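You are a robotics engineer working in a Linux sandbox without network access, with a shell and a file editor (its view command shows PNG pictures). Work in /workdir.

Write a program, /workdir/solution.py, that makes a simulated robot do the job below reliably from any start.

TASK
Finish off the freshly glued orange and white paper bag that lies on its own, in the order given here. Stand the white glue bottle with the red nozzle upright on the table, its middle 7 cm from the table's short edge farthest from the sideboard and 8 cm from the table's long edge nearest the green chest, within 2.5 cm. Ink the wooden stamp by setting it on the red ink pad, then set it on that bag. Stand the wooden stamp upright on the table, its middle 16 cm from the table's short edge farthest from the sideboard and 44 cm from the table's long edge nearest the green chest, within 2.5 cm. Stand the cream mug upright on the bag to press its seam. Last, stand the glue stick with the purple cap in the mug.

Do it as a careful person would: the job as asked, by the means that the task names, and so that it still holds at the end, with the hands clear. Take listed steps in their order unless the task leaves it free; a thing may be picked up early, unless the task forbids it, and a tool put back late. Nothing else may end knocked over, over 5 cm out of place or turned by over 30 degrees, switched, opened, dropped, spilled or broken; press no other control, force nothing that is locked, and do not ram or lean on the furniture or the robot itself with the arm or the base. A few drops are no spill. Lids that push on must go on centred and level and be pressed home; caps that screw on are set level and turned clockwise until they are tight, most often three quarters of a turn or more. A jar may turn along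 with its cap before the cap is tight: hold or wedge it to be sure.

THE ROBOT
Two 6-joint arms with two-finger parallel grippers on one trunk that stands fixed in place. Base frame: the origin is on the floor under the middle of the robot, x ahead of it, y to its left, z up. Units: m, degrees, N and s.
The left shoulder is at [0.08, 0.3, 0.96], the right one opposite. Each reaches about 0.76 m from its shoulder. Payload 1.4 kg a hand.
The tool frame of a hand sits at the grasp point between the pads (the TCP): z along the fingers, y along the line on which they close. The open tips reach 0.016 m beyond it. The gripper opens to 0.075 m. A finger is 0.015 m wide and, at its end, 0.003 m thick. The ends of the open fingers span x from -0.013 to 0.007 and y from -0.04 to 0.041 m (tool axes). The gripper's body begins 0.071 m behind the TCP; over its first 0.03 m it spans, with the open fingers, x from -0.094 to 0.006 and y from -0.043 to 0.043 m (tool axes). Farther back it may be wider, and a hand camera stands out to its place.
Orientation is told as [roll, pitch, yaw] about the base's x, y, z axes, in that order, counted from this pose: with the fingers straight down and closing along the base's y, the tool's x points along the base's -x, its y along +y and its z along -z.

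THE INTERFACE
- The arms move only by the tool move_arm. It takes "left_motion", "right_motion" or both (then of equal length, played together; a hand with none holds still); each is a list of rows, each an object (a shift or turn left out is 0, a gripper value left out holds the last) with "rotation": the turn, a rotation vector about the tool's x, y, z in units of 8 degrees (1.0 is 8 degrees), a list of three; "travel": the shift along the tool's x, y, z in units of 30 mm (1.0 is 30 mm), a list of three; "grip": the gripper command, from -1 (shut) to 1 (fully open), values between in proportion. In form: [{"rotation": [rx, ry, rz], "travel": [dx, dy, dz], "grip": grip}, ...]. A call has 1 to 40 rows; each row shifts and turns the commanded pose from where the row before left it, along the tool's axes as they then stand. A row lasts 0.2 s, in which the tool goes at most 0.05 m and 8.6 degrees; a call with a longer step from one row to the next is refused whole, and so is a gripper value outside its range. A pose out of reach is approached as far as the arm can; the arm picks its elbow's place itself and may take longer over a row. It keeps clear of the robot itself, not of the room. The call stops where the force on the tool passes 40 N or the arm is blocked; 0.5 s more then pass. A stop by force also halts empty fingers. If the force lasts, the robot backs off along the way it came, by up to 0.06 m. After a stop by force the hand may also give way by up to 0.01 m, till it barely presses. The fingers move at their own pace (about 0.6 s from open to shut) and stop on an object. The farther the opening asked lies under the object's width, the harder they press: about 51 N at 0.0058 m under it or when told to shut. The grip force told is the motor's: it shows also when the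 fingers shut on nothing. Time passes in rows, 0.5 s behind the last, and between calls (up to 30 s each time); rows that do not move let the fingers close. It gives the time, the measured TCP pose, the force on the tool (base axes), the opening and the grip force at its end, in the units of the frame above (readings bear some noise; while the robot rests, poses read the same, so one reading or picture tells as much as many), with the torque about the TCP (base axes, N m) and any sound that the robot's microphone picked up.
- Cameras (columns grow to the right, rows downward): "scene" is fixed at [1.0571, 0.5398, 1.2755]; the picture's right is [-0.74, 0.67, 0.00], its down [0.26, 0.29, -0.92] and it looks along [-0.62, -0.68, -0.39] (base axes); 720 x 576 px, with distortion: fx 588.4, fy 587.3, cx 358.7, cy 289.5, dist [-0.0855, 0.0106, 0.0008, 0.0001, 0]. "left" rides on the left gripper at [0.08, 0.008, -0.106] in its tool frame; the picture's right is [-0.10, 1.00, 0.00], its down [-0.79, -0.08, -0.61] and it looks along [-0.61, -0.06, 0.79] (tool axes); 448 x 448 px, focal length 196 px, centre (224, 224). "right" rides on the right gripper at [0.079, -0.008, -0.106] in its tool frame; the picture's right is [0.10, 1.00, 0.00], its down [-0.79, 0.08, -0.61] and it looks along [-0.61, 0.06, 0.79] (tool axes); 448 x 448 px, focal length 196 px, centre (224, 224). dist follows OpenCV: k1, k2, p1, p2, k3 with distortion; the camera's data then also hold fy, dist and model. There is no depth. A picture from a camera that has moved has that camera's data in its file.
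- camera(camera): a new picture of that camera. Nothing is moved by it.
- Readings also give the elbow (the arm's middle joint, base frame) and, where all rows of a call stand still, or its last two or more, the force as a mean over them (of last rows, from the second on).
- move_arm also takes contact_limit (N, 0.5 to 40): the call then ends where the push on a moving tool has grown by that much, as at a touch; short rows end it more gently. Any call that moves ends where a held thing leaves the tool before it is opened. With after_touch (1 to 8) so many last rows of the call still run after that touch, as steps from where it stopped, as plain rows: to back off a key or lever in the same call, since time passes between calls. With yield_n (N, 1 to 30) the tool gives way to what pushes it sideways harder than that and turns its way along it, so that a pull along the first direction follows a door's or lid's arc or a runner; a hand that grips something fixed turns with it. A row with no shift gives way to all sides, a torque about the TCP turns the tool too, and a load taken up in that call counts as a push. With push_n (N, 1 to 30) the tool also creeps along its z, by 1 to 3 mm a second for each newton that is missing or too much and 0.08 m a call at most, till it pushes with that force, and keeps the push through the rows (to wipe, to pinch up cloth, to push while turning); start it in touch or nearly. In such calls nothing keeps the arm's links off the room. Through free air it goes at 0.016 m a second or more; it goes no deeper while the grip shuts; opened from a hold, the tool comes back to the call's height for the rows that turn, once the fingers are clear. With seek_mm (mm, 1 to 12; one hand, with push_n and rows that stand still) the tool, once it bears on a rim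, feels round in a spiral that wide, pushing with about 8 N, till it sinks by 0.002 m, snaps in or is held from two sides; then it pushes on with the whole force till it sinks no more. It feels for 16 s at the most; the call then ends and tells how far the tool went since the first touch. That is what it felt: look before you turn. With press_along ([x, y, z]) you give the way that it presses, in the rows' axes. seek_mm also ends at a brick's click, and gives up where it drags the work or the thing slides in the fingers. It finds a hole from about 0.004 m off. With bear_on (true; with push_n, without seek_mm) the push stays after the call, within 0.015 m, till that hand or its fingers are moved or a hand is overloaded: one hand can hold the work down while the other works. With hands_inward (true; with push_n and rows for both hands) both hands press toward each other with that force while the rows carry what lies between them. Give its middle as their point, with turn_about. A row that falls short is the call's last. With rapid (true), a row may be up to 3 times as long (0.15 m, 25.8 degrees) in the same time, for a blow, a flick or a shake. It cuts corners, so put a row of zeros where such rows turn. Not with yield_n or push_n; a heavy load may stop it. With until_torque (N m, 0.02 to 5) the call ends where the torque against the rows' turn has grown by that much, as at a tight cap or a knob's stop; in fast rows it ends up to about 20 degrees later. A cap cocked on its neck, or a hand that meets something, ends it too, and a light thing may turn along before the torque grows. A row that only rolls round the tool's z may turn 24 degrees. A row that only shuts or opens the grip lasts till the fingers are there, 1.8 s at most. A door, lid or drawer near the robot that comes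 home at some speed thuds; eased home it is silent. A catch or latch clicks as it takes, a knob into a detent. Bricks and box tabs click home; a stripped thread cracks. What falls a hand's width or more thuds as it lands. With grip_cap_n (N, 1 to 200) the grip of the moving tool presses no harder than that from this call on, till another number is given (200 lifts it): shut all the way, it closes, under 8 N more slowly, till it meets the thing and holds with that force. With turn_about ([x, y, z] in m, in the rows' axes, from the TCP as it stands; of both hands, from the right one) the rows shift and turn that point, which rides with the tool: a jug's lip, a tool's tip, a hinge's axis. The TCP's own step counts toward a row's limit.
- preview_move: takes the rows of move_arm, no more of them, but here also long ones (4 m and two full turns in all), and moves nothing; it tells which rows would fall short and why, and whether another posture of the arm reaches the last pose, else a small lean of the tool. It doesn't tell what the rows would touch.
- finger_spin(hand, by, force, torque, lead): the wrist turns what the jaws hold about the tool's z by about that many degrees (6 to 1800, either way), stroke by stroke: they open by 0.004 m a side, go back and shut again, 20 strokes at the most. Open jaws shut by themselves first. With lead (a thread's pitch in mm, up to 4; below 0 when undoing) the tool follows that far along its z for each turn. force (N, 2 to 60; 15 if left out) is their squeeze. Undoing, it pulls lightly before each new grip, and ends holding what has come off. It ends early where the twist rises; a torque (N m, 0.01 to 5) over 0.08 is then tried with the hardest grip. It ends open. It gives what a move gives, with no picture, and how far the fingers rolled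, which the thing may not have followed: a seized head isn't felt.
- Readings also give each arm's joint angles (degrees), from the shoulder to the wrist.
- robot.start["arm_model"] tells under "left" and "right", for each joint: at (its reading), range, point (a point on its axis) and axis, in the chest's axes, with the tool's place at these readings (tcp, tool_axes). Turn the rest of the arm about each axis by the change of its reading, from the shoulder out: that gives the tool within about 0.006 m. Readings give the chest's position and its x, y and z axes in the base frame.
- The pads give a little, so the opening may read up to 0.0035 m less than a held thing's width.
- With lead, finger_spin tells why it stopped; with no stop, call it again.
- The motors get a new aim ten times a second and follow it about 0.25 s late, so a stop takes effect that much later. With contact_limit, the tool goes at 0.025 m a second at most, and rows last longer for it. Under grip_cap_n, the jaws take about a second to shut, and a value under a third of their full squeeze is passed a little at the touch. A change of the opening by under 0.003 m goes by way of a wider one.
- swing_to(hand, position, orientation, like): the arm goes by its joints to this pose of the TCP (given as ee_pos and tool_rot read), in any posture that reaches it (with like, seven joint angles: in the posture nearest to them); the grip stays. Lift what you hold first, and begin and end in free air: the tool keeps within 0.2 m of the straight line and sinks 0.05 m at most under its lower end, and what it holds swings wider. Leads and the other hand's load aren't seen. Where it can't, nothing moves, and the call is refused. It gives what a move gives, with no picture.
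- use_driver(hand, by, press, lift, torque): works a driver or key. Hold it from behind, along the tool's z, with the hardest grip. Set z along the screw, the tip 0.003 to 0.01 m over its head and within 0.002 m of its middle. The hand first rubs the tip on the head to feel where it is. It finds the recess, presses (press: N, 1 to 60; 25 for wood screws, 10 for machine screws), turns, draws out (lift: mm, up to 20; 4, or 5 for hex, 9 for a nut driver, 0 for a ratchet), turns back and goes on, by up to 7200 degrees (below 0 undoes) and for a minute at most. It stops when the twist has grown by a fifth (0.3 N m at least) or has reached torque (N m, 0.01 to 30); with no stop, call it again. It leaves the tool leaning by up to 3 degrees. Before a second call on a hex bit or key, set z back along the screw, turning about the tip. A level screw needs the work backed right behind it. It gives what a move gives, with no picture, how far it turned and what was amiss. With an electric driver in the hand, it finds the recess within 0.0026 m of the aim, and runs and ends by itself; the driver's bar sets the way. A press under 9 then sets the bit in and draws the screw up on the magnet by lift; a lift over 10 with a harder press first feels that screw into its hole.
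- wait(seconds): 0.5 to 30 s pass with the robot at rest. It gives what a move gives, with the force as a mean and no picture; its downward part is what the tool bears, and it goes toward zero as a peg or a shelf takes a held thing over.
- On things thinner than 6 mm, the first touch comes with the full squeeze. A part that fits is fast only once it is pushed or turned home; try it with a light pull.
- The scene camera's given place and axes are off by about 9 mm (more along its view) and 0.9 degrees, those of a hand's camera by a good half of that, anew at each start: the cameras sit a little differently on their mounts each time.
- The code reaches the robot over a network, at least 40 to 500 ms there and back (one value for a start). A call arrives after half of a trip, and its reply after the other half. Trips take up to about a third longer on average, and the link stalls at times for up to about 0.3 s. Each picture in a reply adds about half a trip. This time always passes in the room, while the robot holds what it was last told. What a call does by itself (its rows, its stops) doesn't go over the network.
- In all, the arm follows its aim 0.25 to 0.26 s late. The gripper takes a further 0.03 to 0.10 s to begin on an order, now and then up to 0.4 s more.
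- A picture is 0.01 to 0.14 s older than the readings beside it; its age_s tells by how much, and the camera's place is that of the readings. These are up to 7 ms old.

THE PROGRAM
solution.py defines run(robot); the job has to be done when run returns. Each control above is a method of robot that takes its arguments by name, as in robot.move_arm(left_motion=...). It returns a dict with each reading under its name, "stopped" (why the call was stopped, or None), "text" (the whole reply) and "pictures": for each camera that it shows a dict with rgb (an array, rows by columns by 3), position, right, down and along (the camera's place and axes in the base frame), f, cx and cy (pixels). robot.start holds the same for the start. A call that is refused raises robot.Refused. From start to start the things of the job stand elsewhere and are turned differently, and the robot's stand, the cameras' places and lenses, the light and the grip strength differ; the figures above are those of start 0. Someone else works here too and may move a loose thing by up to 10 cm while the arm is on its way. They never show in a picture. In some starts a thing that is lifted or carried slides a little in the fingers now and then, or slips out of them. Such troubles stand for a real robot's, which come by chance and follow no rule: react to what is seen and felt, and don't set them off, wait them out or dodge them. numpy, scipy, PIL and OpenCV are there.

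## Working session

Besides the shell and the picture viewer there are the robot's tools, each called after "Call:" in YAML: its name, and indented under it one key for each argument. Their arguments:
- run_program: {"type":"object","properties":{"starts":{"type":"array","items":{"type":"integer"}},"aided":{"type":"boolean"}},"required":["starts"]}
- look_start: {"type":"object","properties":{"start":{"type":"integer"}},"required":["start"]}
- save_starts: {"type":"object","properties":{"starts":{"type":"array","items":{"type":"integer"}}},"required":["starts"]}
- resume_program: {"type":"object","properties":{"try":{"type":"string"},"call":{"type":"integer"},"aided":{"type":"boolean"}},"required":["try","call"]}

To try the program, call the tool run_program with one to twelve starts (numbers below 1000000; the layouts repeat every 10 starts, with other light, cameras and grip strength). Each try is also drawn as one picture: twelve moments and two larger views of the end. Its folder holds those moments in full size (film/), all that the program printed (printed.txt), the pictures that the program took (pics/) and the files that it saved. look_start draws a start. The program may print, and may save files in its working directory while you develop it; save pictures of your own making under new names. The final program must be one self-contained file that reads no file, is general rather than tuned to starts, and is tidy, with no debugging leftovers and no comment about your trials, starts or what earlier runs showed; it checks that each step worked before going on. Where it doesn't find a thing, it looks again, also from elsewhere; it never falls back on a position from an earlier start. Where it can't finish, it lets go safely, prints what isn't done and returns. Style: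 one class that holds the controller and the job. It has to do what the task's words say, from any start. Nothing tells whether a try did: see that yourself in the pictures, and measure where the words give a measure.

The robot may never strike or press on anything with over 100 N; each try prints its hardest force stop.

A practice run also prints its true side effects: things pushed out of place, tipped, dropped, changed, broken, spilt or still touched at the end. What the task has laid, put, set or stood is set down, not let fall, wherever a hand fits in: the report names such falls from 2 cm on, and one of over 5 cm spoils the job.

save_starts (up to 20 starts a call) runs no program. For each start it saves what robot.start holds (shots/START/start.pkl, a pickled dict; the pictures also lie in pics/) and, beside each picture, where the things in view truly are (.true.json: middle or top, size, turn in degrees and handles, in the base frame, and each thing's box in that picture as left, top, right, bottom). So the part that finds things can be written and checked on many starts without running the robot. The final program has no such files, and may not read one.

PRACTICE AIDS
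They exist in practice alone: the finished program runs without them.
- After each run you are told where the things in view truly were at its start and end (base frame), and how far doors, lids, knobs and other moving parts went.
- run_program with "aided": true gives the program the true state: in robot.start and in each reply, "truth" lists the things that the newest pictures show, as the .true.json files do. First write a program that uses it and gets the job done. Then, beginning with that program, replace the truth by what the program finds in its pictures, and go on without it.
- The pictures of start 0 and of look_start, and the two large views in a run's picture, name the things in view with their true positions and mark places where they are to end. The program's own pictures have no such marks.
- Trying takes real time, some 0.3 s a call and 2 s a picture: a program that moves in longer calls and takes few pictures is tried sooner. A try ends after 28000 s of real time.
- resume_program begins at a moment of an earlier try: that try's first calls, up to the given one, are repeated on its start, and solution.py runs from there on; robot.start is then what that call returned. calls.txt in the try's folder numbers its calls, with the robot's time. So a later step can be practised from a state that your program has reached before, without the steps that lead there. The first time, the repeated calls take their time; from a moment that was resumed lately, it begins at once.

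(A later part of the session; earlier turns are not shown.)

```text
truly, at the start (base frame, m): glue bottle middle [0.353, -0.188, 0.765], turned -87.0 degrees; rubber stamp middle [0.642, 0.116, 0.789], turned 0.0 degrees; ink pad top [0.603, 0.027, 0.764], turned -90.0 degrees; folded bag blank middle [0.329, 0.003, 0.751], its own corners [[0.298, 0.087, 0.751], [0.295, -0.062, 0.751], [0.28, -0.075, 0.751], [0.284, 0.088, 0.751]], 49% lying open; mug middle [0.674, -0.219, 0.797], turned -1.0 degrees; glue stick middle [0.374, -0.124, 0.798], turned -112.0 degrees; printed sheet middle [0.376, 0.302, 0.753], its own corners [[0.276, 0.421, 0.753], [0.25, 0.212, 0.753], [0.476, 0.184, 0.753], [0.502, 0.393, 0.753]], 100% lying open; printed sheet middle [0.375, 0.303, 0.753], its own corners [[0.276, 0.422, 0.753], [0.248, 0.214, 0.753], [0.474, 0.184, 0.752], [0.502, 0.393, 0.752]], 100% lying open; printed sheet middle [0.369, 0.294, 0.75], its own corners [[0.264, 0.408, 0.75], [0.247, 0.199, 0.75], [0.474, 0.181, 0.75], [0.491, 0.39, 0.75]], 100% lying open; printed sheet middle [0.378, 0.301, 0.752], its own corners [[0.277, 0.419, 0.752], [0.253, 0.21, 0.752], [0.479, 0.184, 0.752], [0.503, 0.393, 0.752]], 100% lying open; printed sheet middle [0.38, 0.306, 0.752], its own corners [[0.283, 0.427, 0.752], [0.252, 0.219, 0.752], [0.477, 0.186, 0.752], [0.508, 0.393, 0.751]], 100% lying open; printed sheet middle [0.38, 0.298, 0.751], its own corners [[0.282, 0.418, 0.751], [0.253, 0.21, 0.751], [0.478, 0.179, 0.751], [0.508, 0.387, 0.751]], 100% lying open; pressed-flat bag blank middle [0.372, 0.349, 0.754], its own corners [[0.467, 0.331, 0.754], [0.348, 0.442, 0.754], [0.278, 0.367, 0.754], [0.397, 0.256, 0.754]], 100% lying open; pressed-flat bag blank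 middle [0.412, 0.243, 0.761], its own corners [[0.317, 0.257, 0.762], [0.44, 0.15, 0.762], [0.507, 0.228, 0.757], [0.384, 0.335, 0.757]], 100% lying open; pressed-flat bag blank middle [0.42, 0.256, 0.761], its own corners [[0.324, 0.263, 0.763], [0.455, 0.167, 0.762], [0.516, 0.249, 0.757], [0.385, 0.346, 0.758]], 100% lying open; pressed-flat bag blank middle [0.409, 0.239, 0.76], its own corners [[0.313, 0.243, 0.761], [0.447, 0.151, 0.761], [0.505, 0.235, 0.756], [0.371, 0.328, 0.757]], 100% lying open
truly, at the end (base frame, m): glue bottle middle [0.321, -0.186, 0.799], turned 50.0 degrees; rubber stamp middle [0.677, -0.096, 0.789], turned -179.0 degrees; ink pad top [0.603, 0.027, 0.764], turned -90.0 degrees; folded bag blank middle [0.329, 0.003, 0.75], its own corners [[0.299, 0.088, 0.751], [0.296, -0.061, 0.751], [0.281, -0.075, 0.751], [0.285, 0.088, 0.751]], 49% lying open; mug middle [0.338, 0.022, 0.798], turned 70.0 degrees; glue stick middle [0.33, 0.004, 0.806], turned -106.0 degrees; plain sheet middle [0.363, 0.483, 0.808], its own corners [[0.238, 0.461, 0.797], [0.427, 0.372, 0.811], [0.489, 0.505, 0.799], [0.299, 0.594, 0.812]], 100% lying open; drink sachet middle [0.441, 0.464, 0.798], turned -91.0 degrees; wooden bowl middle [0.46, 0.552, 0.781], turned -90.0 degrees; pressed-flat bag blank middle [0.372, 0.349, 0.754], its own corners [[0.467, 0.331, 0.754], [0.348, 0.442, 0.754], [0.278, 0.367, 0.754], [0.397, 0.256, 0.754]], 100% lying open; glue nozzle middle [0.321, -0.186, 0.868], turned to 0.0 degrees (shut 0.0, open 180.0); printed sheet middle [0.375, 0.303, 0.753], its own corners [[0.276, 0.422, 0.753], [0.248, 0.214, 0.753], [0.474, 0.184, 0.752], [0.502, 0.393, 0.752]], 100% lying open; printed sheet middle [0.376, 0.302,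 0.753], its own corners [[0.276, 0.421, 0.753], [0.25, 0.212, 0.753], [0.476, 0.184, 0.753], [0.502, 0.393, 0.753]], 100% lying open; printed sheet middle [0.38, 0.306, 0.752], its own corners [[0.283, 0.427, 0.752], [0.252, 0.219, 0.752], [0.477, 0.186, 0.752], [0.508, 0.393, 0.751]], 100% lying open; printed sheet middle [0.378, 0.301, 0.752], its own corners [[0.277, 0.419, 0.752], [0.253, 0.21, 0.752], [0.479, 0.184, 0.752], [0.503, 0.393, 0.752]], 100% lying open; printed sheet middle [0.369, 0.294, 0.75], its own corners [[0.264, 0.408, 0.75], [0.247, 0.199, 0.75], [0.474, 0.181, 0.75], [0.491, 0.39, 0.75]], 100% lying open
truly, parts that move: glue nozzle turns from 0 (shut) to 180 (open) degrees: -0 at the start, -0 to -0 on the way, 0 at the end
calls 186 real 1070

start 210: the program ran to its end; ended at 390 s after 189 calls; force stops 0; side effects: none; picture: runs/011_start210/film.png
truly, at the start (base frame, m): glue bottle middle [0.403, -0.238, 0.765], turned -87.0 degrees; rubber stamp middle [0.71, 0.074, 0.789], turned 0.0 degrees; ink pad top [0.653, -0.023, 0.764], turned -90.0 degrees; folded bag blank middle [0.379, -0.047, 0.751], its own corners [[0.348, 0.037, 0.751], [0.345, -0.112, 0.751], [0.33, -0.125, 0.751], [0.334, 0.038, 0.751]], 49% lying open; mug middle [0.759, -0.274, 0.797], turned 8.0 degrees; glue stick middle [0.531, -0.273, 0.798], turned 109.0 degrees; pressed-flat bag blank middle [0.422, 0.299, 0.754], its own corners [[0.517, 0.281, 0.754], [0.398, 0.393, 0.754], [0.327, 0.317, 0.754], [0.447, 0.206, 0.754]], 100% lying open; glue cap middle [0.354, -0.24, 0.765], turned -87.0 degrees; printed sheet middle [0.425, 0.254, 0.753], its own corners [[0.326, 0.372, 0.753], [0.298, 0.164, 0.753], [0.524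, 0.135, 0.752], [0.552, 0.343, 0.752]], 100% lying open; printed sheet middle [0.426, 0.252, 0.753], its own corners [[0.326, 0.371, 0.753], [0.3, 0.162, 0.753], [0.526, 0.134, 0.753], [0.552, 0.343, 0.753]], 100% lying open; printed sheet middle [0.43, 0.256, 0.752], its own corners [[0.333, 0.377, 0.752], [0.302, 0.17, 0.752], [0.527, 0.136, 0.752], [0.558, 0.343, 0.751]], 100% lying open; printed sheet middle [0.428, 0.251, 0.752], its own corners [[0.327, 0.369, 0.752], [0.303, 0.16, 0.752], [0.529, 0.134, 0.752], [0.553, 0.343, 0.752]], 100% lying open; printed sheet middle [0.43, 0.248, 0.751], its own corners [[0.332, 0.368, 0.751], [0.302, 0.16, 0.751], [0.528, 0.129, 0.751], [0.558, 0.337, 0.751]], 100% lying open; glue nozzle middle [0.335, -0.242, 0.765], turned to -0.0 degrees (shut 0.0, open 180.0); printed sheet middle [0.419, 0.244, 0.75], its own corners [[0.314, 0.358, 0.75], [0.297, 0.149, 0.75], [0.524, 0.131, 0.75], [0.541, 0.34, 0.75]], 100% lying open; plain sheet middle [0.413, 0.433, 0.808], its own corners [[0.288, 0.411, 0.797], [0.477, 0.322, 0.811], [0.539, 0.455, 0.799], [0.349, 0.544, 0.812]], 100% lying open
truly, at the end (base frame, m): glue bottle middle [0.366, -0.243, 0.799], turned 163.0 degrees; rubber stamp middle [0.731, -0.147, 0.789], turned -73.0 degrees; ink pad top [0.653, -0.023, 0.764], turned -90.0 degrees; folded bag blank middle [0.38, -0.047, 0.75], its own corners [[0.349, 0.037, 0.751], [0.346, -0.112, 0.751], [0.331, -0.126, 0.751], [0.335, 0.037, 0.751]], 49% lying open; mug middle [0.381, -0.024, 0.798], turned 106.0 degrees; glue stick middle [0.383, -0.044, 0.806], turned 159.0 degrees; plain sheet middle [0.413, 0.433, 0.808], its own corners [[0.288, 0.411, 0.797], [0.477, 0.322, 0.811], [0.539, 0.455, 0.799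], [0.349, 0.544, 0.812]], 100% lying open; glue nozzle middle [0.365, -0.243, 0.868], turned to 0.0 degrees (shut 0.0, open 180.0); glue cap middle [0.366, -0.243, 0.849], turned 163.0 degrees; drink sachet middle [0.491, 0.414, 0.798], turned -91.0 degrees; drink sachet middle [0.49, 0.412, 0.789], turned -94.0 degrees; drink sachet middle [0.489, 0.414, 0.781], turned -88.0 degrees; drink sachet middle [0.488, 0.412, 0.773], turned -91.0 degrees; wafer pack middle [0.502, 0.52, 0.77], turned -25.0 degrees; drink sachet middle [0.487, 0.414, 0.764], turned -94.0 degrees; wooden bowl middle [0.51, 0.502, 0.781], turned -90.0 degrees
truly, parts that move: glue nozzle turns from 0 (shut) to 180 (open) degrees: -0 at the start, -0 to -0 on the way, 0 at the end
calls 190 real 1121

start 214: the program ran to its end; ended at 318 s after 182 calls; force stops 0; side effects: none; picture: runs/011_start214/film.png
truly, at the start (base frame, m): glue bottle middle [0.403, -0.288, 0.765], turned -87.0 degrees; rubber stamp middle [0.675, 0.018, 0.789], turned 0.0 degrees; ink pad top [0.653, -0.073, 0.764], turned -90.0 degrees; folded bag blank middle [0.379, -0.097, 0.751], its own corners [[0.348, -0.013, 0.751], [0.345, -0.162, 0.751], [0.33, -0.175, 0.751], [0.334, -0.012, 0.751]], 49% lying open; mug middle [0.753, -0.319, 0.797], turned 19.0 degrees; glue stick middle [0.488, -0.274, 0.798], turned 10.0 degrees; plain sheet middle [0.413, 0.383, 0.808], its own corners [[0.288, 0.361, 0.797], [0.477, 0.272, 0.811], [0.539, 0.405, 0.799], [0.349, 0.494, 0.812]], 100% lying open; glue nozzle middle [0.335, -0.292, 0.765], turned to -0.0 degrees (shut 0.0, open 180.0); glue cap middle [0.354, -0.29, 0.765], turned -87.0 degrees; pressed-flat bag blank middle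 [0.422, 0.249, 0.754], its own corners [[0.517, 0.231, 0.754], [0.398, 0.342, 0.754], [0.328, 0.267, 0.754], [0.447, 0.156, 0.754]], 100% lying open; drink sachet middle [0.491, 0.364, 0.798], turned -91.0 degrees; printed sheet middle [0.425, 0.203, 0.753], its own corners [[0.326, 0.322, 0.753], [0.298, 0.114, 0.753], [0.524, 0.084, 0.752], [0.552, 0.293, 0.752]], 100% lying open; printed sheet middle [0.426, 0.202, 0.753], its own corners [[0.326, 0.321, 0.753], [0.3, 0.112, 0.753], [0.526, 0.084, 0.753], [0.552, 0.293, 0.753]], 100% lying open; printed sheet middle [0.43, 0.206, 0.752], its own corners [[0.333, 0.327, 0.752], [0.302, 0.119, 0.752], [0.527, 0.086, 0.752], [0.558, 0.293, 0.751]], 100% lying open; printed sheet middle [0.428, 0.201, 0.752], its own corners [[0.327, 0.319, 0.752], [0.303, 0.11, 0.752], [0.529, 0.084, 0.752], [0.553, 0.293, 0.752]], 100% lying open; printed sheet middle [0.419, 0.194, 0.75], its own corners [[0.314, 0.308, 0.75], [0.297, 0.099, 0.75], [0.524, 0.081, 0.75], [0.541, 0.29, 0.75]], 100% lying open
truly, at the end (base frame, m): glue bottle middle [0.37, -0.289, 0.799], turned 17.0 degrees; rubber stamp middle [0.726, -0.2, 0.789], turned 30.0 degrees; ink pad top [0.653, -0.073, 0.764], turned -90.0 degrees; folded bag blank middle [0.381, -0.098, 0.75], its own corners [[0.348, -0.014, 0.751], [0.348, -0.163, 0.751], [0.333, -0.177, 0.751], [0.334, -0.014, 0.751]], 48% lying open; mug middle [0.394, -0.074, 0.798], turned 73.0 degrees; glue stick middle [0.387, -0.092, 0.806], turned 50.0 degrees; glue nozzle middle [0.371, -0.289, 0.868], turned to 0.0 degrees (shut 0.0, open 180.0); glue cap middle [0.37, -0.289, 0.849], turned 17.0 degrees; plain sheet middle [0.413, 0.383, 0.808], its own corners [[0.288, 0.361, 0.797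], [0.477, 0.272, 0.811], [0.539, 0.405, 0.799], [0.349, 0.494, 0.812]], 100% lying open; wooden bowl middle [0.51, 0.452, 0.781], turned -90.0 degrees; pressed-flat bag blank middle [0.422, 0.249, 0.754], its own corners [[0.517, 0.231, 0.754], [0.398, 0.342, 0.754], [0.328, 0.267, 0.754], [0.447, 0.156, 0.754]], 100% lying open; jar lid middle [0.553, -0.269, 0.775], turned 59.0 degrees; printed sheet middle [0.425, 0.203, 0.753], its own corners [[0.326, 0.322, 0.753], [0.298, 0.114, 0.753], [0.524, 0.084, 0.752], [0.552, 0.293, 0.752]], 100% lying open; printed sheet middle [0.43, 0.206, 0.752], its own corners [[0.333, 0.327, 0.752], [0.302, 0.119, 0.752], [0.527, 0.086, 0.752], [0.558, 0.293, 0.751]], 100% lying open; printed sheet middle [0.426, 0.202, 0.753], its own corners [[0.326, 0.321, 0.753], [0.3, 0.112, 0.753], [0.526, 0.084, 0.753], [0.552, 0.293, 0.753]], 100% lying open; printed sheet middle [0.428, 0.201, 0.752], its own corners [[0.327, 0.319, 0.752], [0.303, 0.11, 0.752], [0.529, 0.084, 0.752], [0.553, 0.293, 0.752]], 100% lying open
truly, parts that move: glue nozzle turns from 0 (shut) to 180 (open) degrees: -0 at the start, -0 to -0 on the way, 0 at the end
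calls 183 real 1023

start 201: the program ran to its end; ended at 341 s after 193 calls; force stops 0; side effects: none; picture: runs/011_start201/film.png
truly, at the start (base frame, m): glue bottle middle [0.488, 0.082, 0.765], turned -42.0 degrees; rubber stamp middle [0.513, 0.534, 0.789], turned 45.0 degrees; ink pad top [0.513, 0.411, 0.764], turned -45.0 degrees; folded bag blank middle [0.337, 0.199, 0.751], its own corners [[0.255, 0.237, 0.751], [0.358, 0.13, 0.751], [0.357, 0.109, 0.751], [0.245, 0.228, 0.751]], 49% lying open; mug middle [0.691, 0.244, 0.797], turned -50.0 degrees; glue stick middle [0.568, 0.128, 0.798], turned -155.0 degrees; top blank of the fanned pile middle [0.267, 0.443, 0.769], its own corners [[0.179, 0.426, 0.771], [0.325, 0.399, 0.769], [0.336, 0.382, 0.77], [0.176, 0.412, 0.772]], 52% lying open; pressed-flat bag blank middle [0.262, 0.442, 0.768], its own corners [[0.174, 0.402, 0.77], [0.335, 0.38, 0.768], [0.349, 0.481, 0.763], [0.188, 0.504, 0.766]], 100% lying open; pressed-flat bag blank middle [0.232, 0.392, 0.757], its own corners [[0.191, 0.305, 0.757], [0.329, 0.392, 0.756], [0.274, 0.479, 0.754], [0.136, 0.392, 0.756]], 100% lying open; pressed-flat bag blank middle [0.241, 0.391, 0.755], its own corners [[0.233, 0.295, 0.753], [0.33, 0.426, 0.754], [0.248, 0.487, 0.754], [0.151, 0.357, 0.756]], 100% lying open; pressed-flat bag blank middle [0.251, 0.442, 0.764], its own corners [[0.171, 0.388, 0.766], [0.334, 0.393, 0.764], [0.331, 0.496, 0.758], [0.168, 0.491, 0.762]], 100% lying open; pressed-flat bag blank middle [0.251, 0.451, 0.766], its own corners [[0.166, 0.405, 0.768], [0.328, 0.393, 0.766], [0.336, 0.496, 0.76], [0.173, 0.508, 0.763]], 100% lying open; pressed-flat bag blank middle [0.237, 0.438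, 0.763], its own corners [[0.158, 0.383, 0.764], [0.321, 0.39, 0.764], [0.317, 0.492, 0.758], [0.154, 0.486, 0.76]], 100% lying open; pressed-flat bag blank middle [0.225, 0.359, 0.754], its own corners [[0.219, 0.262, 0.752], [0.314, 0.394, 0.754], [0.231, 0.455, 0.754], [0.135, 0.323, 0.755]], 100% lying open; pressed-flat bag blank middle [0.226, 0.428, 0.761], its own corners [[0.148, 0.37, 0.762], [0.311, 0.382, 0.762], [0.303, 0.485, 0.757], [0.141, 0.473, 0.757]], 100% lying open; pressed-flat bag blank middle [0.229, 0.421, 0.759], its own corners [[0.16, 0.353, 0.76], [0.32, 0.387, 0.759], [0.298, 0.488, 0.755], [0.139, 0.454, 0.756]], 100% lying open
truly, at the end (base frame, m): glue bottle middle [0.468, 0.058, 0.799], turned -165.0 degrees; rubber stamp middle [0.653, 0.374, 0.789], turned -28.0 degrees; ink pad top [0.513, 0.411, 0.764], turned -45.0 degrees; folded bag blank middle [0.344, 0.216, 0.75], its own corners [[0.262, 0.254, 0.751], [0.366, 0.147, 0.751], [0.365, 0.126, 0.751], [0.252, 0.244, 0.751]], 48% lying open; mug middle [0.334, 0.206, 0.798], turned -120.0 degrees; glue stick middle [0.34, 0.224, 0.806], turned -112.0 degrees; pressed-flat bag blank middle [0.27, 0.471, 0.765], its own corners [[0.184, 0.426, 0.769], [0.347, 0.412, 0.765], [0.356, 0.515, 0.759], [0.193, 0.529, 0.764]], 100% lying open; top blank of the fanned pile middle [0.267, 0.443, 0.769], its own corners [[0.179, 0.426, 0.771], [0.325, 0.399, 0.769], [0.336, 0.382, 0.77], [0.176, 0.412, 0.772]], 52% lying open; pressed-flat bag blank middle [0.262, 0.442, 0.768], its own corners [[0.174, 0.402, 0.77], [0.335, 0.38, 0.768], [0.349, 0.481, 0.763], [0.188, 0.504, 0.766]], 100% lying open; pressed-flat bag blank middle [0.251, 0.451, 0.766], its own corners [[0.166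, 0.405, 0.768], [0.328, 0.393, 0.766], [0.336, 0.496, 0.76], [0.173, 0.508, 0.763]], 100% lying open; pressed-flat bag blank middle [0.287, 0.484, 0.762], its own corners [[0.21, 0.426, 0.767], [0.373, 0.439, 0.76], [0.364, 0.542, 0.755], [0.202, 0.529, 0.761]], 100% lying open; pressed-flat bag blank middle [0.251, 0.442, 0.764], its own corners [[0.171, 0.388, 0.766], [0.334, 0.393, 0.764], [0.331, 0.496, 0.758], [0.168, 0.491, 0.762]], 100% lying open; pressed-flat bag blank middle [0.237, 0.438, 0.763], its own corners [[0.158, 0.383, 0.764], [0.321, 0.39, 0.764], [0.317, 0.492, 0.758], [0.154, 0.486, 0.76]], 100% lying open; pressed-flat bag blank middle [0.222, 0.443, 0.761], its own corners [[0.149, 0.38, 0.763], [0.31, 0.404, 0.762], [0.294, 0.506, 0.757], [0.133, 0.481, 0.758]], 100% lying open; pressed-flat bag blank middle [0.226, 0.428, 0.761], its own corners [[0.148, 0.37, 0.762], [0.311, 0.382, 0.762], [0.303, 0.485, 0.757], [0.141, 0.473, 0.757]], 100% lying open; pressed-flat bag blank middle [0.226, 0.423, 0.76], its own corners [[0.155, 0.358, 0.761], [0.315, 0.387, 0.761], [0.297, 0.488, 0.756], [0.137, 0.459, 0.757]], 100% lying open
truly, parts that move: glue nozzle turns from 0 (shut) to 180 (open) degrees: -0 at the start, -0 to -0 on the way, 0 at the end
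calls 194 real 1028

start 203: the program ran to its end; ended at 323 s after 130 calls; force stops 0; side effects: none; picture: runs/011_start203/film.png
truly, at the start (base frame, m): glue bottle middle [0.353, -0.288, 0.765], turned -87.0 degrees; rubber stamp middle [0.6, 0.02, 0.789], turned 0.0 degrees; ink pad top [0.603, -0.073, 0.764], turned -90.0 degrees; folded bag blank middle [0.329, -0.097, 0.751], its own corners [[0.298, -0.013, 0.751], [0.295, -0.162, 0.751], [0.28, -0.175, 0.751], [0.284, -0.012, 0.751]], 49% lying open; mug middle [0.594, -0.314, 0.797], turned 85.0 degrees; glue stick middle [0.451, -0.341, 0.798], turned -92.0 degrees; plain sheet middle [0.363, 0.383, 0.808], its own corners [[0.238, 0.361, 0.797], [0.427, 0.272, 0.811], [0.489, 0.405, 0.799], [0.299, 0.494, 0.812]], 100% lying open; glue nozzle middle [0.285, -0.292, 0.765], turned to -0.0 degrees (shut 0.0, open 180.0); glue cap middle [0.304, -0.29, 0.765], turned -87.0 degrees; drink sachet middle [0.441, 0.364, 0.798], turned -91.0 degrees; pressed-flat bag blank middle [0.372, 0.249, 0.754], its own corners [[0.467, 0.231, 0.754], [0.348, 0.342, 0.754], [0.278, 0.267, 0.754], [0.397, 0.156, 0.754]], 100% lying open; printed sheet middle [0.375, 0.203, 0.753], its own corners [[0.276, 0.322, 0.753], [0.248, 0.114, 0.753], [0.474, 0.084, 0.752], [0.502, 0.293, 0.752]], 100% lying open; printed sheet middle [0.376, 0.202, 0.753], its own corners [[0.276, 0.321, 0.753], [0.25, 0.112, 0.753], [0.476, 0.084, 0.753], [0.502, 0.293, 0.753]], 100% lying open; printed sheet middle [0.38, 0.206, 0.752], its own corners [[0.283, 0.327, 0.752], [0.252, 0.119, 0.752], [0.477, 0.086, 0.752], [0.508, 0.293, 0.751]], 100% lying open; printed sheet middle [0.378, 0.201, 0.752], its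 own corners [[0.277, 0.319, 0.752], [0.253, 0.11, 0.752], [0.479, 0.084, 0.752], [0.503, 0.293, 0.752]], 100% lying open; printed sheet middle [0.369, 0.194, 0.75], its own corners [[0.264, 0.308, 0.75], [0.247, 0.099, 0.75], [0.474, 0.081, 0.75], [0.491, 0.29, 0.75]], 100% lying open
truly, at the end (base frame, m): glue bottle middle [0.326, -0.295, 0.799], turned 170.0 degrees; rubber stamp middle [0.6, 0.02, 0.789], turned 0.0 degrees; ink pad top [0.603, -0.073, 0.764], turned -90.0 degrees; folded bag blank middle [0.329, -0.097, 0.751], its own corners [[0.298, -0.013, 0.751], [0.295, -0.162, 0.751], [0.28, -0.175, 0.751], [0.284, -0.012, 0.751]], 49% lying open; mug middle [0.594, -0.314, 0.797], turned 85.0 degrees; glue stick middle [0.451, -0.341, 0.798], turned -92.0 degrees; glue nozzle middle [0.326, -0.295, 0.868], turned to 0.0 degrees (shut 0.0, open 180.0); glue cap middle [0.326, -0.295, 0.849], turned 170.0 degrees; plain sheet middle [0.363, 0.383, 0.808], its own corners [[0.238, 0.361, 0.797], [0.427, 0.272, 0.811], [0.489, 0.405, 0.799], [0.299, 0.494, 0.812]], 100% lying open; cracker pack middle [0.378, 0.455, 0.777], turned -15.0 degrees; drink sachet middle [0.441, 0.364, 0.798], turned -91.0 degrees; wafer pack middle [0.452, 0.47, 0.77], turned -25.0 degrees; wooden bowl middle [0.46, 0.452, 0.781], turned -90.0 degrees; wooden stick middle [0.512, 0.529, 0.82], turned -22.0 degrees; fruit bread pack middle [0.531, 0.523, 0.78], turned 45.0 degrees; pressed-flat bag blank middle [0.372, 0.249, 0.754], its own corners [[0.467, 0.231, 0.754], [0.348, 0.342, 0.754], [0.278, 0.267, 0.754], [0.397, 0.156, 0.754]], 100% lying open
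truly, parts that move: glue nozzle turns from 0 (shut) to 180 (open) degrees: -0 at the start, -0 to -0 on the way, 0 at the end; stapler arm turns from 0 (shut) to 9 (open) degrees: -0 at the start, -0 to -0 on the way, -0 at the end
Giving up: I cannot find the stamp.
Not done: ink the stamp; stamp the bag; stand the stamp at its place; stand the mug on the bag; stand the glue stick in the mug.
calls 131 real 915

start 205: the program ran to its end; ended at 384 s after 198 calls; force stops 0; side effects: none; picture: runs/011_start205/film.png
truly, at the start (base frame, m): glue bottle middle [0.353, -0.188, 0.765], turned -87.0 degrees; rubber stamp middle [0.629, 0.111, 0.789], turned 0.0 degrees; ink pad top [0.603, 0.027, 0.764], turned -90.0 degrees; folded bag blank middle [0.329, 0.003, 0.751], its own corners [[0.298, 0.087, 0.751], [0.295, -0.062, 0.751], [0.28, -0.075, 0.751], [0.284, 0.088, 0.751]], 49% lying open; mug middle [0.639, -0.21, 0.797], turned -78.0 degrees; glue stick middle [0.503, -0.225, 0.798], turned -139.0 degrees; glue nozzle middle [0.285, -0.192, 0.765], turned to -0.0 degrees (shut 0.0, open 180.0); glue cap middle [0.304, -0.19, 0.765], turned -87.0 degrees; printed sheet middle [0.376, 0.302, 0.753], its own corners [[0.276, 0.421, 0.753], [0.25, 0.212, 0.753], [0.476, 0.184, 0.753], [0.502, 0.393, 0.753]], 100% lying open; printed sheet middle [0.375, 0.303, 0.753], its own corners [[0.276, 0.422, 0.753], [0.248, 0.214, 0.753], [0.474, 0.184, 0.752], [0.502, 0.393, 0.752]], 100% lying open; printed sheet middle [0.369, 0.294, 0.75], its own corners [[0.264, 0.408, 0.75], [0.247, 0.199, 0.75], [0.474, 0.181, 0.75], [0.491, 0.39, 0.75]], 100% lying open; printed sheet middle [0.378, 0.301, 0.752], its own corners [[0.277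, 0.419, 0.752], [0.253, 0.21, 0.752], [0.479, 0.184, 0.752], [0.503, 0.393, 0.752]], 100% lying open; printed sheet middle [0.38, 0.306, 0.752], its own corners [[0.283, 0.427, 0.752], [0.252, 0.219, 0.752], [0.477, 0.186, 0.752], [0.508, 0.393, 0.751]], 100% lying open; pressed-flat bag blank middle [0.372, 0.349, 0.754], its own corners [[0.467, 0.331, 0.754], [0.348, 0.442, 0.754], [0.278, 0.367, 0.754], [0.397, 0.256, 0.754]], 100% lying open; printed sheet middle [0.38, 0.298, 0.751], its own corners [[0.282, 0.418, 0.751], [0.253, 0.21, 0.751], [0.478, 0.179, 0.751], [0.508, 0.387, 0.751]], 100% lying open; plain sheet middle [0.363, 0.483, 0.808], its own corners [[0.238, 0.461, 0.797], [0.427, 0.372, 0.811], [0.489, 0.505, 0.799], [0.299, 0.594, 0.812]], 100% lying open
truly, at the end (base frame, m): glue bottle middle [0.318, -0.191, 0.799], turned -180.0 degrees; rubber stamp middle [0.679, -0.096, 0.789], turned -133.0 degrees; ink pad top [0.603, 0.027, 0.764], turned -90.0 degrees; folded bag blank middle [0.329, 0.003, 0.75], its own corners [[0.298, 0.087, 0.751], [0.295, -0.062, 0.751], [0.28, -0.075, 0.751], [0.284, 0.087, 0.751]], 49% lying open; mug middle [0.344, -0.009, 0.798], turned -56.0 degrees; glue stick middle [0.335, 0.002, 0.806], turned -74.0 degrees; plain sheet middle [0.363, 0.483, 0.808], its own corners [[0.238, 0.461, 0.797], [0.427, 0.372, 0.811], [0.489, 0.505, 0.799], [0.299, 0.594, 0.812]], 100% lying open; drink sachet middle [0.441, 0.464, 0.798], turned -91.0 degrees; drink sachet middle [0.44, 0.462, 0.789], turned -94.0 degrees; pressed-flat bag blank middle [0.372, 0.349, 0.754], its own corners [[0.467, 0.331, 0.754], [0.348, 0.442, 0.754], [0.278, 0.367, 0.754], [0.397, 0.256, 0.754]], 100% lying open; wooden bowl middle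 [0.46, 0.552, 0.781], turned -90.0 degrees; glue nozzle middle [0.318, -0.191, 0.868], turned to 0.0 degrees (shut 0.0, open 180.0); glue cap middle [0.318, -0.191, 0.849], turned -180.0 degrees; printed sheet middle [0.375, 0.303, 0.753], its own corners [[0.276, 0.422, 0.753], [0.248, 0.214, 0.753], [0.474, 0.184, 0.752], [0.502, 0.393, 0.752]], 100% lying open; printed sheet middle [0.376, 0.302, 0.753], its own corners [[0.276, 0.421, 0.753], [0.25, 0.212, 0.753], [0.476, 0.184, 0.753], [0.502, 0.393, 0.753]], 100% lying open; printed sheet middle [0.38, 0.306, 0.752], its own corners [[0.283, 0.427, 0.752], [0.252, 0.219, 0.752], [0.477, 0.186, 0.752], [0.508, 0.393, 0.751]], 100% lying open
truly, parts that move: glue nozzle turns from 0 (shut) to 180 (open) degrees: -0 at the start, -0 to -0 on the way, 0 at the end
calls 199 real 1084

start 206: the program ran to its end; ended at 357 s after 190 calls; force stops 0; side effects: none; picture: runs/011_start206/film.png
truly, at the start (base frame, m): glue bottle middle [0.353, -0.238, 0.765], turned -87.0 degrees; rubber stamp middle [0.66, 0.063, 0.789], turned 0.0 degrees; ink pad top [0.603, -0.023, 0.764], turned -90.0 degrees; folded bag blank middle [0.329, -0.047, 0.751], its own corners [[0.298, 0.037, 0.751], [0.295, -0.112, 0.751], [0.28, -0.125, 0.751], [0.284, 0.038, 0.751]], 49% lying open; mug middle [0.726, -0.254, 0.797], turned -40.0 degrees; glue stick middle [0.496, -0.281, 0.798], turned -143.0 degrees; pressed-flat bag blank middle [0.372, 0.299, 0.754], its own corners [[0.467, 0.281, 0.754], [0.348, 0.393, 0.754], [0.277, 0.317, 0.754], [0.397, 0.206, 0.754]], 100% lying open; printed sheet middle [0.38, 0.256, 0.752], its own corners [[0.283, 0.377, 0.752], [0.252, 0.17, 0.752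], [0.477, 0.136, 0.752], [0.508, 0.343, 0.751]], 100% lying open; printed sheet middle [0.376, 0.252, 0.753], its own corners [[0.276, 0.371, 0.753], [0.25, 0.162, 0.753], [0.476, 0.134, 0.753], [0.502, 0.343, 0.753]], 100% lying open; printed sheet middle [0.375, 0.254, 0.753], its own corners [[0.276, 0.372, 0.753], [0.248, 0.164, 0.753], [0.474, 0.135, 0.752], [0.502, 0.343, 0.752]], 100% lying open; printed sheet middle [0.378, 0.251, 0.752], its own corners [[0.277, 0.369, 0.752], [0.253, 0.16, 0.752], [0.479, 0.134, 0.752], [0.503, 0.343, 0.752]], 100% lying open; printed sheet middle [0.38, 0.248, 0.751], its own corners [[0.282, 0.368, 0.751], [0.252, 0.16, 0.751], [0.478, 0.129, 0.751], [0.508, 0.337, 0.751]], 100% lying open; printed sheet middle [0.369, 0.244, 0.75], its own corners [[0.264, 0.358, 0.75], [0.247, 0.149, 0.75], [0.474, 0.131, 0.75], [0.491, 0.34, 0.75]], 100% lying open; drink sachet middle [0.441, 0.414, 0.798], turned -91.0 degrees; drink sachet middle [0.44, 0.412, 0.789], turned -94.0 degrees; pressed-flat bag blank middle [0.42, 0.206, 0.761], its own corners [[0.324, 0.213, 0.763], [0.455, 0.117, 0.762], [0.516, 0.2, 0.757], [0.385, 0.296, 0.758]], 100% lying open
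truly, at the end (base frame, m): glue bottle middle [0.317, -0.24, 0.799], turned -180.0 degrees; rubber stamp middle [0.674, -0.154, 0.789], turned -137.0 degrees; ink pad top [0.603, -0.023, 0.764], turned -90.0 degrees; folded bag blank middle [0.329, -0.047, 0.75], its own corners [[0.299, 0.038, 0.751], [0.295, -0.111, 0.751], [0.279, -0.124, 0.751], [0.285, 0.039, 0.751]], 49% lying open; mug middle [0.342, -0.026, 0.798], turned 64.0 degrees; glue stick middle [0.331, -0.042, 0.806], turned -106.0 degrees; plain sheet middle [0.363, 0.433, 0.808], its own corners [[0.238, 0.411, 0.797], [0.427, 0.322, 0.811], [0.489, 0.455, 0.799], [0.299, 0.544, 0.812]], 100% lying open; drink sachet middle [0.441, 0.414, 0.798], turned -91.0 degrees; drink sachet middle [0.44, 0.412, 0.789], turned -94.0 degrees; drink sachet middle [0.439, 0.414, 0.781], turned -88.0 degrees; glue nozzle middle [0.316, -0.24, 0.868], turned to 0.0 degrees (shut 0.0, open 180.0); drink sachet middle [0.438, 0.412, 0.773], turned -91.0 degrees; wafer pack middle [0.452, 0.52, 0.77], turned -25.0 degrees; glue cap middle [0.317, -0.24, 0.849], turned -180.0 degrees; drink sachet middle [0.437, 0.414, 0.764], turned -94.0 degrees; wooden bowl middle [0.46, 0.502, 0.781], turned -90.0 degrees
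truly, parts that move: glue nozzle turns from 0 (shut) to 180 (open) degrees: -0 at the start, -0 to -0 on the way, 0 at the end
calls 191 real 1044

start 207: the program ran to its end; ended at 340 s after 188 calls; force stops 0; side effects: none; picture: runs/011_start207/film.png
truly, at the start (base frame, m): glue bottle middle [0.353, -0.238, 0.765], turned -87.0 degrees; rubber stamp middle [0.704, 0.064, 0.789], turned 0.0 degrees; ink pad top [0.603, -0.023, 0.764], turned -90.0 degrees; folded bag blank middle [0.329, -0.047, 0.751], its own corners [[0.298, 0.037, 0.751], [0.295, -0.112, 0.751], [0.28, -0.125, 0.751], [0.284, 0.038, 0.751]], 49% lying open; mug middle [0.689, -0.252, 0.797], turned 162.0 degrees; glue stick middle [0.49, -0.283, 0.798], turned -23.0 degrees; pressed-flat bag blank middle [0.372, 0.299, 0.754], its own corners [[0.467, 0.281, 0.754], [0.348, 0.393, 0.754], [0.277, 0.317, 0.754], [0.397, 0.206, 0.754]], 100% lying open; printed sheet middle [0.38, 0.256, 0.752], its own corners [[0.283, 0.377, 0.752], [0.252, 0.17, 0.752], [0.477, 0.136, 0.752], [0.508, 0.343, 0.751]], 100% lying open; printed sheet middle [0.376, 0.252, 0.753], its own corners [[0.276, 0.371, 0.753], [0.25, 0.162, 0.753], [0.476, 0.134, 0.753], [0.502, 0.343, 0.753]], 100% lying open; printed sheet middle [0.375, 0.254, 0.753], its own corners [[0.276, 0.372, 0.753], [0.248, 0.164, 0.753], [0.474, 0.135, 0.752], [0.502, 0.343, 0.752]], 100% lying open; printed sheet middle [0.378, 0.251, 0.752], its own corners [[0.277, 0.369, 0.752], [0.253, 0.16, 0.752], [0.479, 0.134, 0.752], [0.503, 0.343, 0.752]], 100% lying open; printed sheet middle [0.38, 0.248, 0.751], its own corners [[0.282, 0.368, 0.751], [0.252, 0.16, 0.751], [0.478, 0.129, 0.751], [0.508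, 0.337, 0.751]], 100% lying open; printed sheet middle [0.369, 0.244, 0.75], its own corners [[0.264, 0.358, 0.75], [0.247, 0.149, 0.75], [0.474, 0.131, 0.75], [0.491, 0.34, 0.75]], 100% lying open; drink sachet middle [0.441, 0.414, 0.798], turned -91.0 degrees; drink sachet middle [0.44, 0.412, 0.789], turned -94.0 degrees; pressed-flat bag blank middle [0.42, 0.206, 0.761], its own corners [[0.324, 0.213, 0.763], [0.455, 0.117, 0.762], [0.516, 0.2, 0.757], [0.385, 0.296, 0.758]], 100% lying open
truly, at the end (base frame, m): glue bottle middle [0.321, -0.243, 0.799], turned 180.0 degrees; rubber stamp middle [0.679, -0.15, 0.789], turned -104.0 degrees; ink pad top [0.603, -0.022, 0.764], turned -90.0 degrees; folded bag blank middle [0.329, -0.047, 0.75], its own corners [[0.298, 0.038, 0.751], [0.295, -0.111, 0.751], [0.28, -0.125, 0.751], [0.284, 0.038, 0.751]], 49% lying open; mug middle [0.321, -0.053, 0.798], turned -137.0 degrees; glue stick middle [0.33, -0.04, 0.806], turned 44.0 degrees; plain sheet middle [0.363, 0.433, 0.808], its own corners [[0.238, 0.411, 0.797], [0.427, 0.322, 0.811], [0.489, 0.455, 0.799], [0.299, 0.544, 0.812]], 100% lying open; cracker pack middle [0.378, 0.505, 0.777], turned -15.0 degrees; drink sachet middle [0.441, 0.414, 0.798], turned -91.0 degrees; drink sachet middle [0.44, 0.412, 0.789], turned -94.0 degrees; drink sachet middle [0.439, 0.414, 0.781], turned -88.0 degrees; glue nozzle middle [0.32, -0.243, 0.868], turned to 0.0 degrees (shut 0.0, open 180.0); wafer pack middle [0.452, 0.52, 0.77], turned -25.0 degrees; drink sachet middle [0.438, 0.412, 0.773], turned -91.0 degrees; wooden bowl middle [0.46, 0.502, 0.781], turned -90.0 degrees; glue cap middle [0.321, -0.243, 0.849], turned 180.0 degrees
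truly, parts that move: glue nozzle turns from 0 (shut) to 180 (open) degrees: -0 at the start, -0 to -0 on the way, 0 at the end
calls 189 real 993

start 209: the program ran to its end; ended at 365 s after 209 calls; force stops 0; side effects: none; picture: runs/011_start209/film.png
truly, at the start (base frame, m): glue bottle middle [0.353, -0.238, 0.765], turned -87.0 degrees; rubber stamp middle [0.706, 0.068, 0.789], turned 0.0 degrees; ink pad top [0.603, -0.023, 0.764], turned -90.0 degrees; folded bag blank middle [0.329, -0.047, 0.751], its own corners [[0.298, 0.037, 0.751], [0.295, -0.112, 0.751], [0.28, -0.125, 0.751], [0.284, 0.038, 0.751]], 49% lying open; mug middle [0.661, -0.263, 0.797], turned -80.0 degrees; glue stick middle [0.581, -0.257, 0.798], turned -176.0 degrees; plain sheet middle [0.363, 0.433, 0.808], its own corners [[0.238, 0.411, 0.797], [0.427, 0.322, 0.811], [0.489, 0.455, 0.799], [0.299, 0.544, 0.812]], 100% lying open; glue nozzle middle [0.285, -0.242, 0.765], turned to -0.0 degrees (shut 0.0, open 180.0); glue cap middle [0.304, -0.24, 0.765], turned -87.0 degrees; pressed-flat bag blank middle [0.372, 0.299, 0.754], its own corners [[0.467, 0.281, 0.754], [0.348, 0.392, 0.754], [0.278, 0.317, 0.754], [0.397, 0.206, 0.754]], 100% lying open; printed sheet middle [0.376, 0.252, 0.753], its own corners [[0.276, 0.371, 0.753], [0.25, 0.162, 0.753], [0.476, 0.134, 0.753], [0.502, 0.343, 0.753]], 100% lying open; printed sheet middle [0.375, 0.253, 0.753], its own corners [[0.276, 0.372, 0.753], [0.248, 0.164, 0.753], [0.474, 0.134, 0.752], [0.502, 0.343, 0.752]], 100% lying open; printed sheet middle [0.378, 0.251, 0.752], its own corners [[0.277, 0.369, 0.752], [0.253, 0.16, 0.752], [0.479, 0.134, 0.752], [0.503, 0.343, 0.752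]], 100% lying open; printed sheet middle [0.38, 0.256, 0.752], its own corners [[0.283, 0.377, 0.752], [0.252, 0.169, 0.752], [0.477, 0.136, 0.752], [0.508, 0.343, 0.751]], 100% lying open; drink sachet middle [0.441, 0.414, 0.798], turned -91.0 degrees; printed sheet middle [0.369, 0.244, 0.75], its own corners [[0.264, 0.358, 0.75], [0.247, 0.149, 0.75], [0.474, 0.131, 0.75], [0.491, 0.34, 0.75]], 100% lying open
truly, at the end (base frame, m): glue bottle middle [0.316, -0.24, 0.799], turned 179.0 degrees; rubber stamp middle [0.678, -0.152, 0.789], turned -17.0 degrees; ink pad top [0.603, -0.023, 0.764], turned -90.0 degrees; folded bag blank middle [0.329, -0.048, 0.75], its own corners [[0.298, 0.037, 0.751], [0.295, -0.112, 0.751], [0.279, -0.126, 0.751], [0.284, 0.037, 0.751]], 49% lying open; mug middle [0.345, -0.057, 0.798], turned -60.0 degrees; glue stick middle [0.334, -0.043, 0.806], turned -135.0 degrees; plain sheet middle [0.363, 0.433, 0.808], its own corners [[0.238, 0.411, 0.797], [0.427, 0.322, 0.811], [0.489, 0.455, 0.799], [0.299, 0.544, 0.812]], 100% lying open; drink sachet middle [0.441, 0.414, 0.798], turned -91.0 degrees; glue nozzle middle [0.315, -0.24, 0.868], turned to 0.0 degrees (shut 0.0, open 180.0); wafer pack middle [0.452, 0.52, 0.77], turned -25.0 degrees; glue cap middle [0.316, -0.24, 0.849], turned 179.0 degrees; wooden bowl middle [0.46, 0.502, 0.781], turned -90.0 degrees; wooden stick middle [0.512, 0.579, 0.82], turned -22.0 degrees; pressed-flat bag blank middle [0.372, 0.299, 0.754], its own corners [[0.467, 0.281, 0.754], [0.348, 0.392, 0.754], [0.278, 0.317, 0.754], [0.397, 0.206, 0.754]], 100% lying open; fruit bread pack middle [0.531, 0.573, 0.78], turned 45.0 degrees; cake pack middle [0.539, 0.453, 0.781], turned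 -30.0 degrees
truly, parts that move: glue nozzle turns from 0 (shut) to 180 (open) degrees: -0 at the start, -0 to -0 on the way, 0 at the end
calls 210 real 1124
```

```bash
cd /workdir
export OMP_NUM_THREADS=1 OPENBLAS_NUM_THREADS=1; ls -la runs/011_start204; cat runs/011_start204/printed.txt | tail -5; tail -3 runs/011_start204/calls.txt | cut -c1-200; free -m; cat /sys/fs/cgroup/memory.events /sys/fs/cgroup/memory.peak /sys/fs/cgroup/memory.max 2>/dev/null; dmesg 2>/dev/null | tail -5; du -sh /tmp /workdir; df -h /tmp /workdir | cat
```

```text
total 1216
drwxr-xr-x  4 agent agent    4096 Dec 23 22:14 .
drwxr-xr-x 57 agent agent    4096 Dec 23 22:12 ..
-rw-r--r--  1 agent agent     346 Jan  1  1970 calls.txt
drwxr-xr-x  2 agent agent    4096 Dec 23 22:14 film
-rw-r--r--  1 agent agent 1111969 Jan  1  1970 film.png
drwxr-xr-x  2 agent agent    4096 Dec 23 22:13 pics
-rw-r--r--  1 agent agent       0 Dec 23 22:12 printed.txt
-rw-r--r--  1 agent agent  109003 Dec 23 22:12 solution.py
18 29.9 s camera
19 35.1 s move_arm
20 35.3 s camera
               total        used        free      shared  buff/cache   available
Mem:            3984         290        3772          13          90        3693
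Swap:              0           0           0
591M	/tmp
5.8G	/workdir
Filesystem      Size  Used Avail Use% Mounted on
/dev/vda        252G  7.8G   74G  10% /
/dev/vda        252G  7.8G   74G  10% /du: cannot read directory '/tmp/bash_tool_4a352c6f-ef9d-4ccd-8f42-c9f7ea1821ed': Permission denied
```

```bash
cd /workdir; export OMP_NUM_THREADS=1 OPENBLAS_NUM_THREADS=1; timeout 400 python dev/rep.py all 011 | cut -c1-140 | head -90
```

```text
##### 011_start200
  ok [ 1 -2]t0 [-1 -1]t0 [-2 13]t0 [2 0]t0
139 move False x2 [ 5 1 12] [ 0.4 -1.6 -0.1]
144 move False x2 [7 1 9] [ 0.5 -1.5 -0.5]
144 line_up FALSE
  ok [7 3]t0 [-1 0]t0
192 find glue stick looks6 | err[-2 -3 -5] tilt 0/0 foot0.757
   calls 194 real 1101
##### 011_start201
  ok [2 1]t0 [-1 -3]t0
99 TRUE MOVE folded bag blank [ 7 13 -1] tilt None
  ok [-12 -14]t0 [-4 -1]t0 [0 6]t0 [-4 2]t0
192 find glue stick looks3 | err[ 6 -6 13] tilt 1/0 foot0.757
   calls 194 real 1028
##### 011_start202
  ok [1 4]t0 [2 1]t0 [ 7 -1]t0 [-3 4]t0
145 move False x2 [3 4 8] [ 0.9 -0.8 -0.2]
145 line_up FALSE
  ok [1 1]t0 [-2 0]t0
   calls 186 real 1070
##### 011_start203
23   search stamp 0.00 was [.36] d
26   search stamp 0.00 was [.6] d
30   search stamp 0.00 was [.79] d
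34   search stamp 0.50 was [.24] d
38   search stamp 0.00 was [.79] d
42   search stamp 0.58 was [.4] d
42 find stamp looks22 | err[-87 677 -22] tilt 88/0 foot0.75
42   search mug 0.71 was [.14] d
42 find mug looks0 | err[ 8 -13  2] tilt 0/0 foot0.75
42   search ink pad 0.85 was [.85] d
42 find ink pad looks0 | err[ 15 -16  0] tilt 0/None foot0
42   search bag 0.92 was [.92] d
42 find bag looks0 | err[19 -7 1] tilt 0/None foot0
47 MISSING stamp [.43]
47 pick_up FALSE
75 find stamp looks28 | err[-87 677 -22] tilt 88/0 foot0.75
75 == glue bottle at its place False off[33 2]t90
129 find stamp looks26 | err[-87 677 -22] tilt 88/0 foot0.75
  ok [ 6 -5]t0
   Giving up: I cannot find the stamp.
Not done: ink the stamp; stamp the bag; stand the stamp at its place; stand the mug on the bag; stand the glue stick in the mug.
calls 131 real 915
##### 011_start205
  ok [-2 -1]t0 [0 4]t0 [ 9 -1]t0 [-1 4]t0
145 move False x2 [3 2 8] [ 1.  -0.8 -0.1]
145 line_up FALSE
  ok [4 3]t0 [ 2 -5]t0
197 find glue stick looks6 | err[ 9 -6 5] tilt 0/0 foot0.757
   calls 199 real 1084
##### 011_start206
  ok [-3 0]t0 [ 1 -1]t0 [12 7]t0 [-6 -4]t0
138 move False x1 [16 2 31] [ 0.7 -5.4  0. ]
  ok [5 4]t0 [-3 1]t0
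189 find glue stick looks6 | err[-4 1 5] tilt 0/0 foot0.757
   calls 191 real 1044
##### 011_start207
  ok [ 1 -3]t0 [ 0 -3]t0 [6 6]t0 [-1 0]t0 [6 8]t0 [-5 0]t0
187 find glue stick looks7 | err[ 0 0 -5] tilt 0/0 foot0.757
   calls 189 real 993
##### 011_start208
20 PLAN glue bottle right c6.4 lean4>5 ASIDE t5
33 carry NONE
33 carry NONE
33 carry NONE
33 carry NONE
33 carry NONE
33 carry NONE
33 carry NONE
33 carry NONE
43 put_aside
44 TRUE MOVE top bag of the finished pile [ 7 -10  0] tilt None
45 == glue bottle at its place False off[124 303]t90
  ok [ 3 -5]t0
74 TRUE MOVE second bag of the finished pile [ 7 -8 0] tilt None
  ok [3 2]t0
121 TRUE MOVE folded bag blank [-8 6 -1] tilt None
  ok [17 0]t0 [-1 -2]t0
168 move False x2 [5 6 8] [ 1.4 -1.1 -0.3]
168 line_up FALSE
172 move False x2 [4 4 7] [ 0.9 -0.9  0.4]
172 line_up FALSE
176 move False x2 [4 6 6] [ 1.3 -0.7 -0.3]
176 line_up FALSE
  ok [-1 2]t0 [ 0 -5]t0
226 find glue stick looks6 | err[-6 -1 4] tilt 0/0 foot0.757
   calls 228 real 1250
##### 011_start209
  ok [-4 0]t0 [ 1 -2]t0 [11 13]t0 [-2 -2]t0
134 move False x2 [ 5 0 10] [ 0.2 -1.6 -0. ]
```

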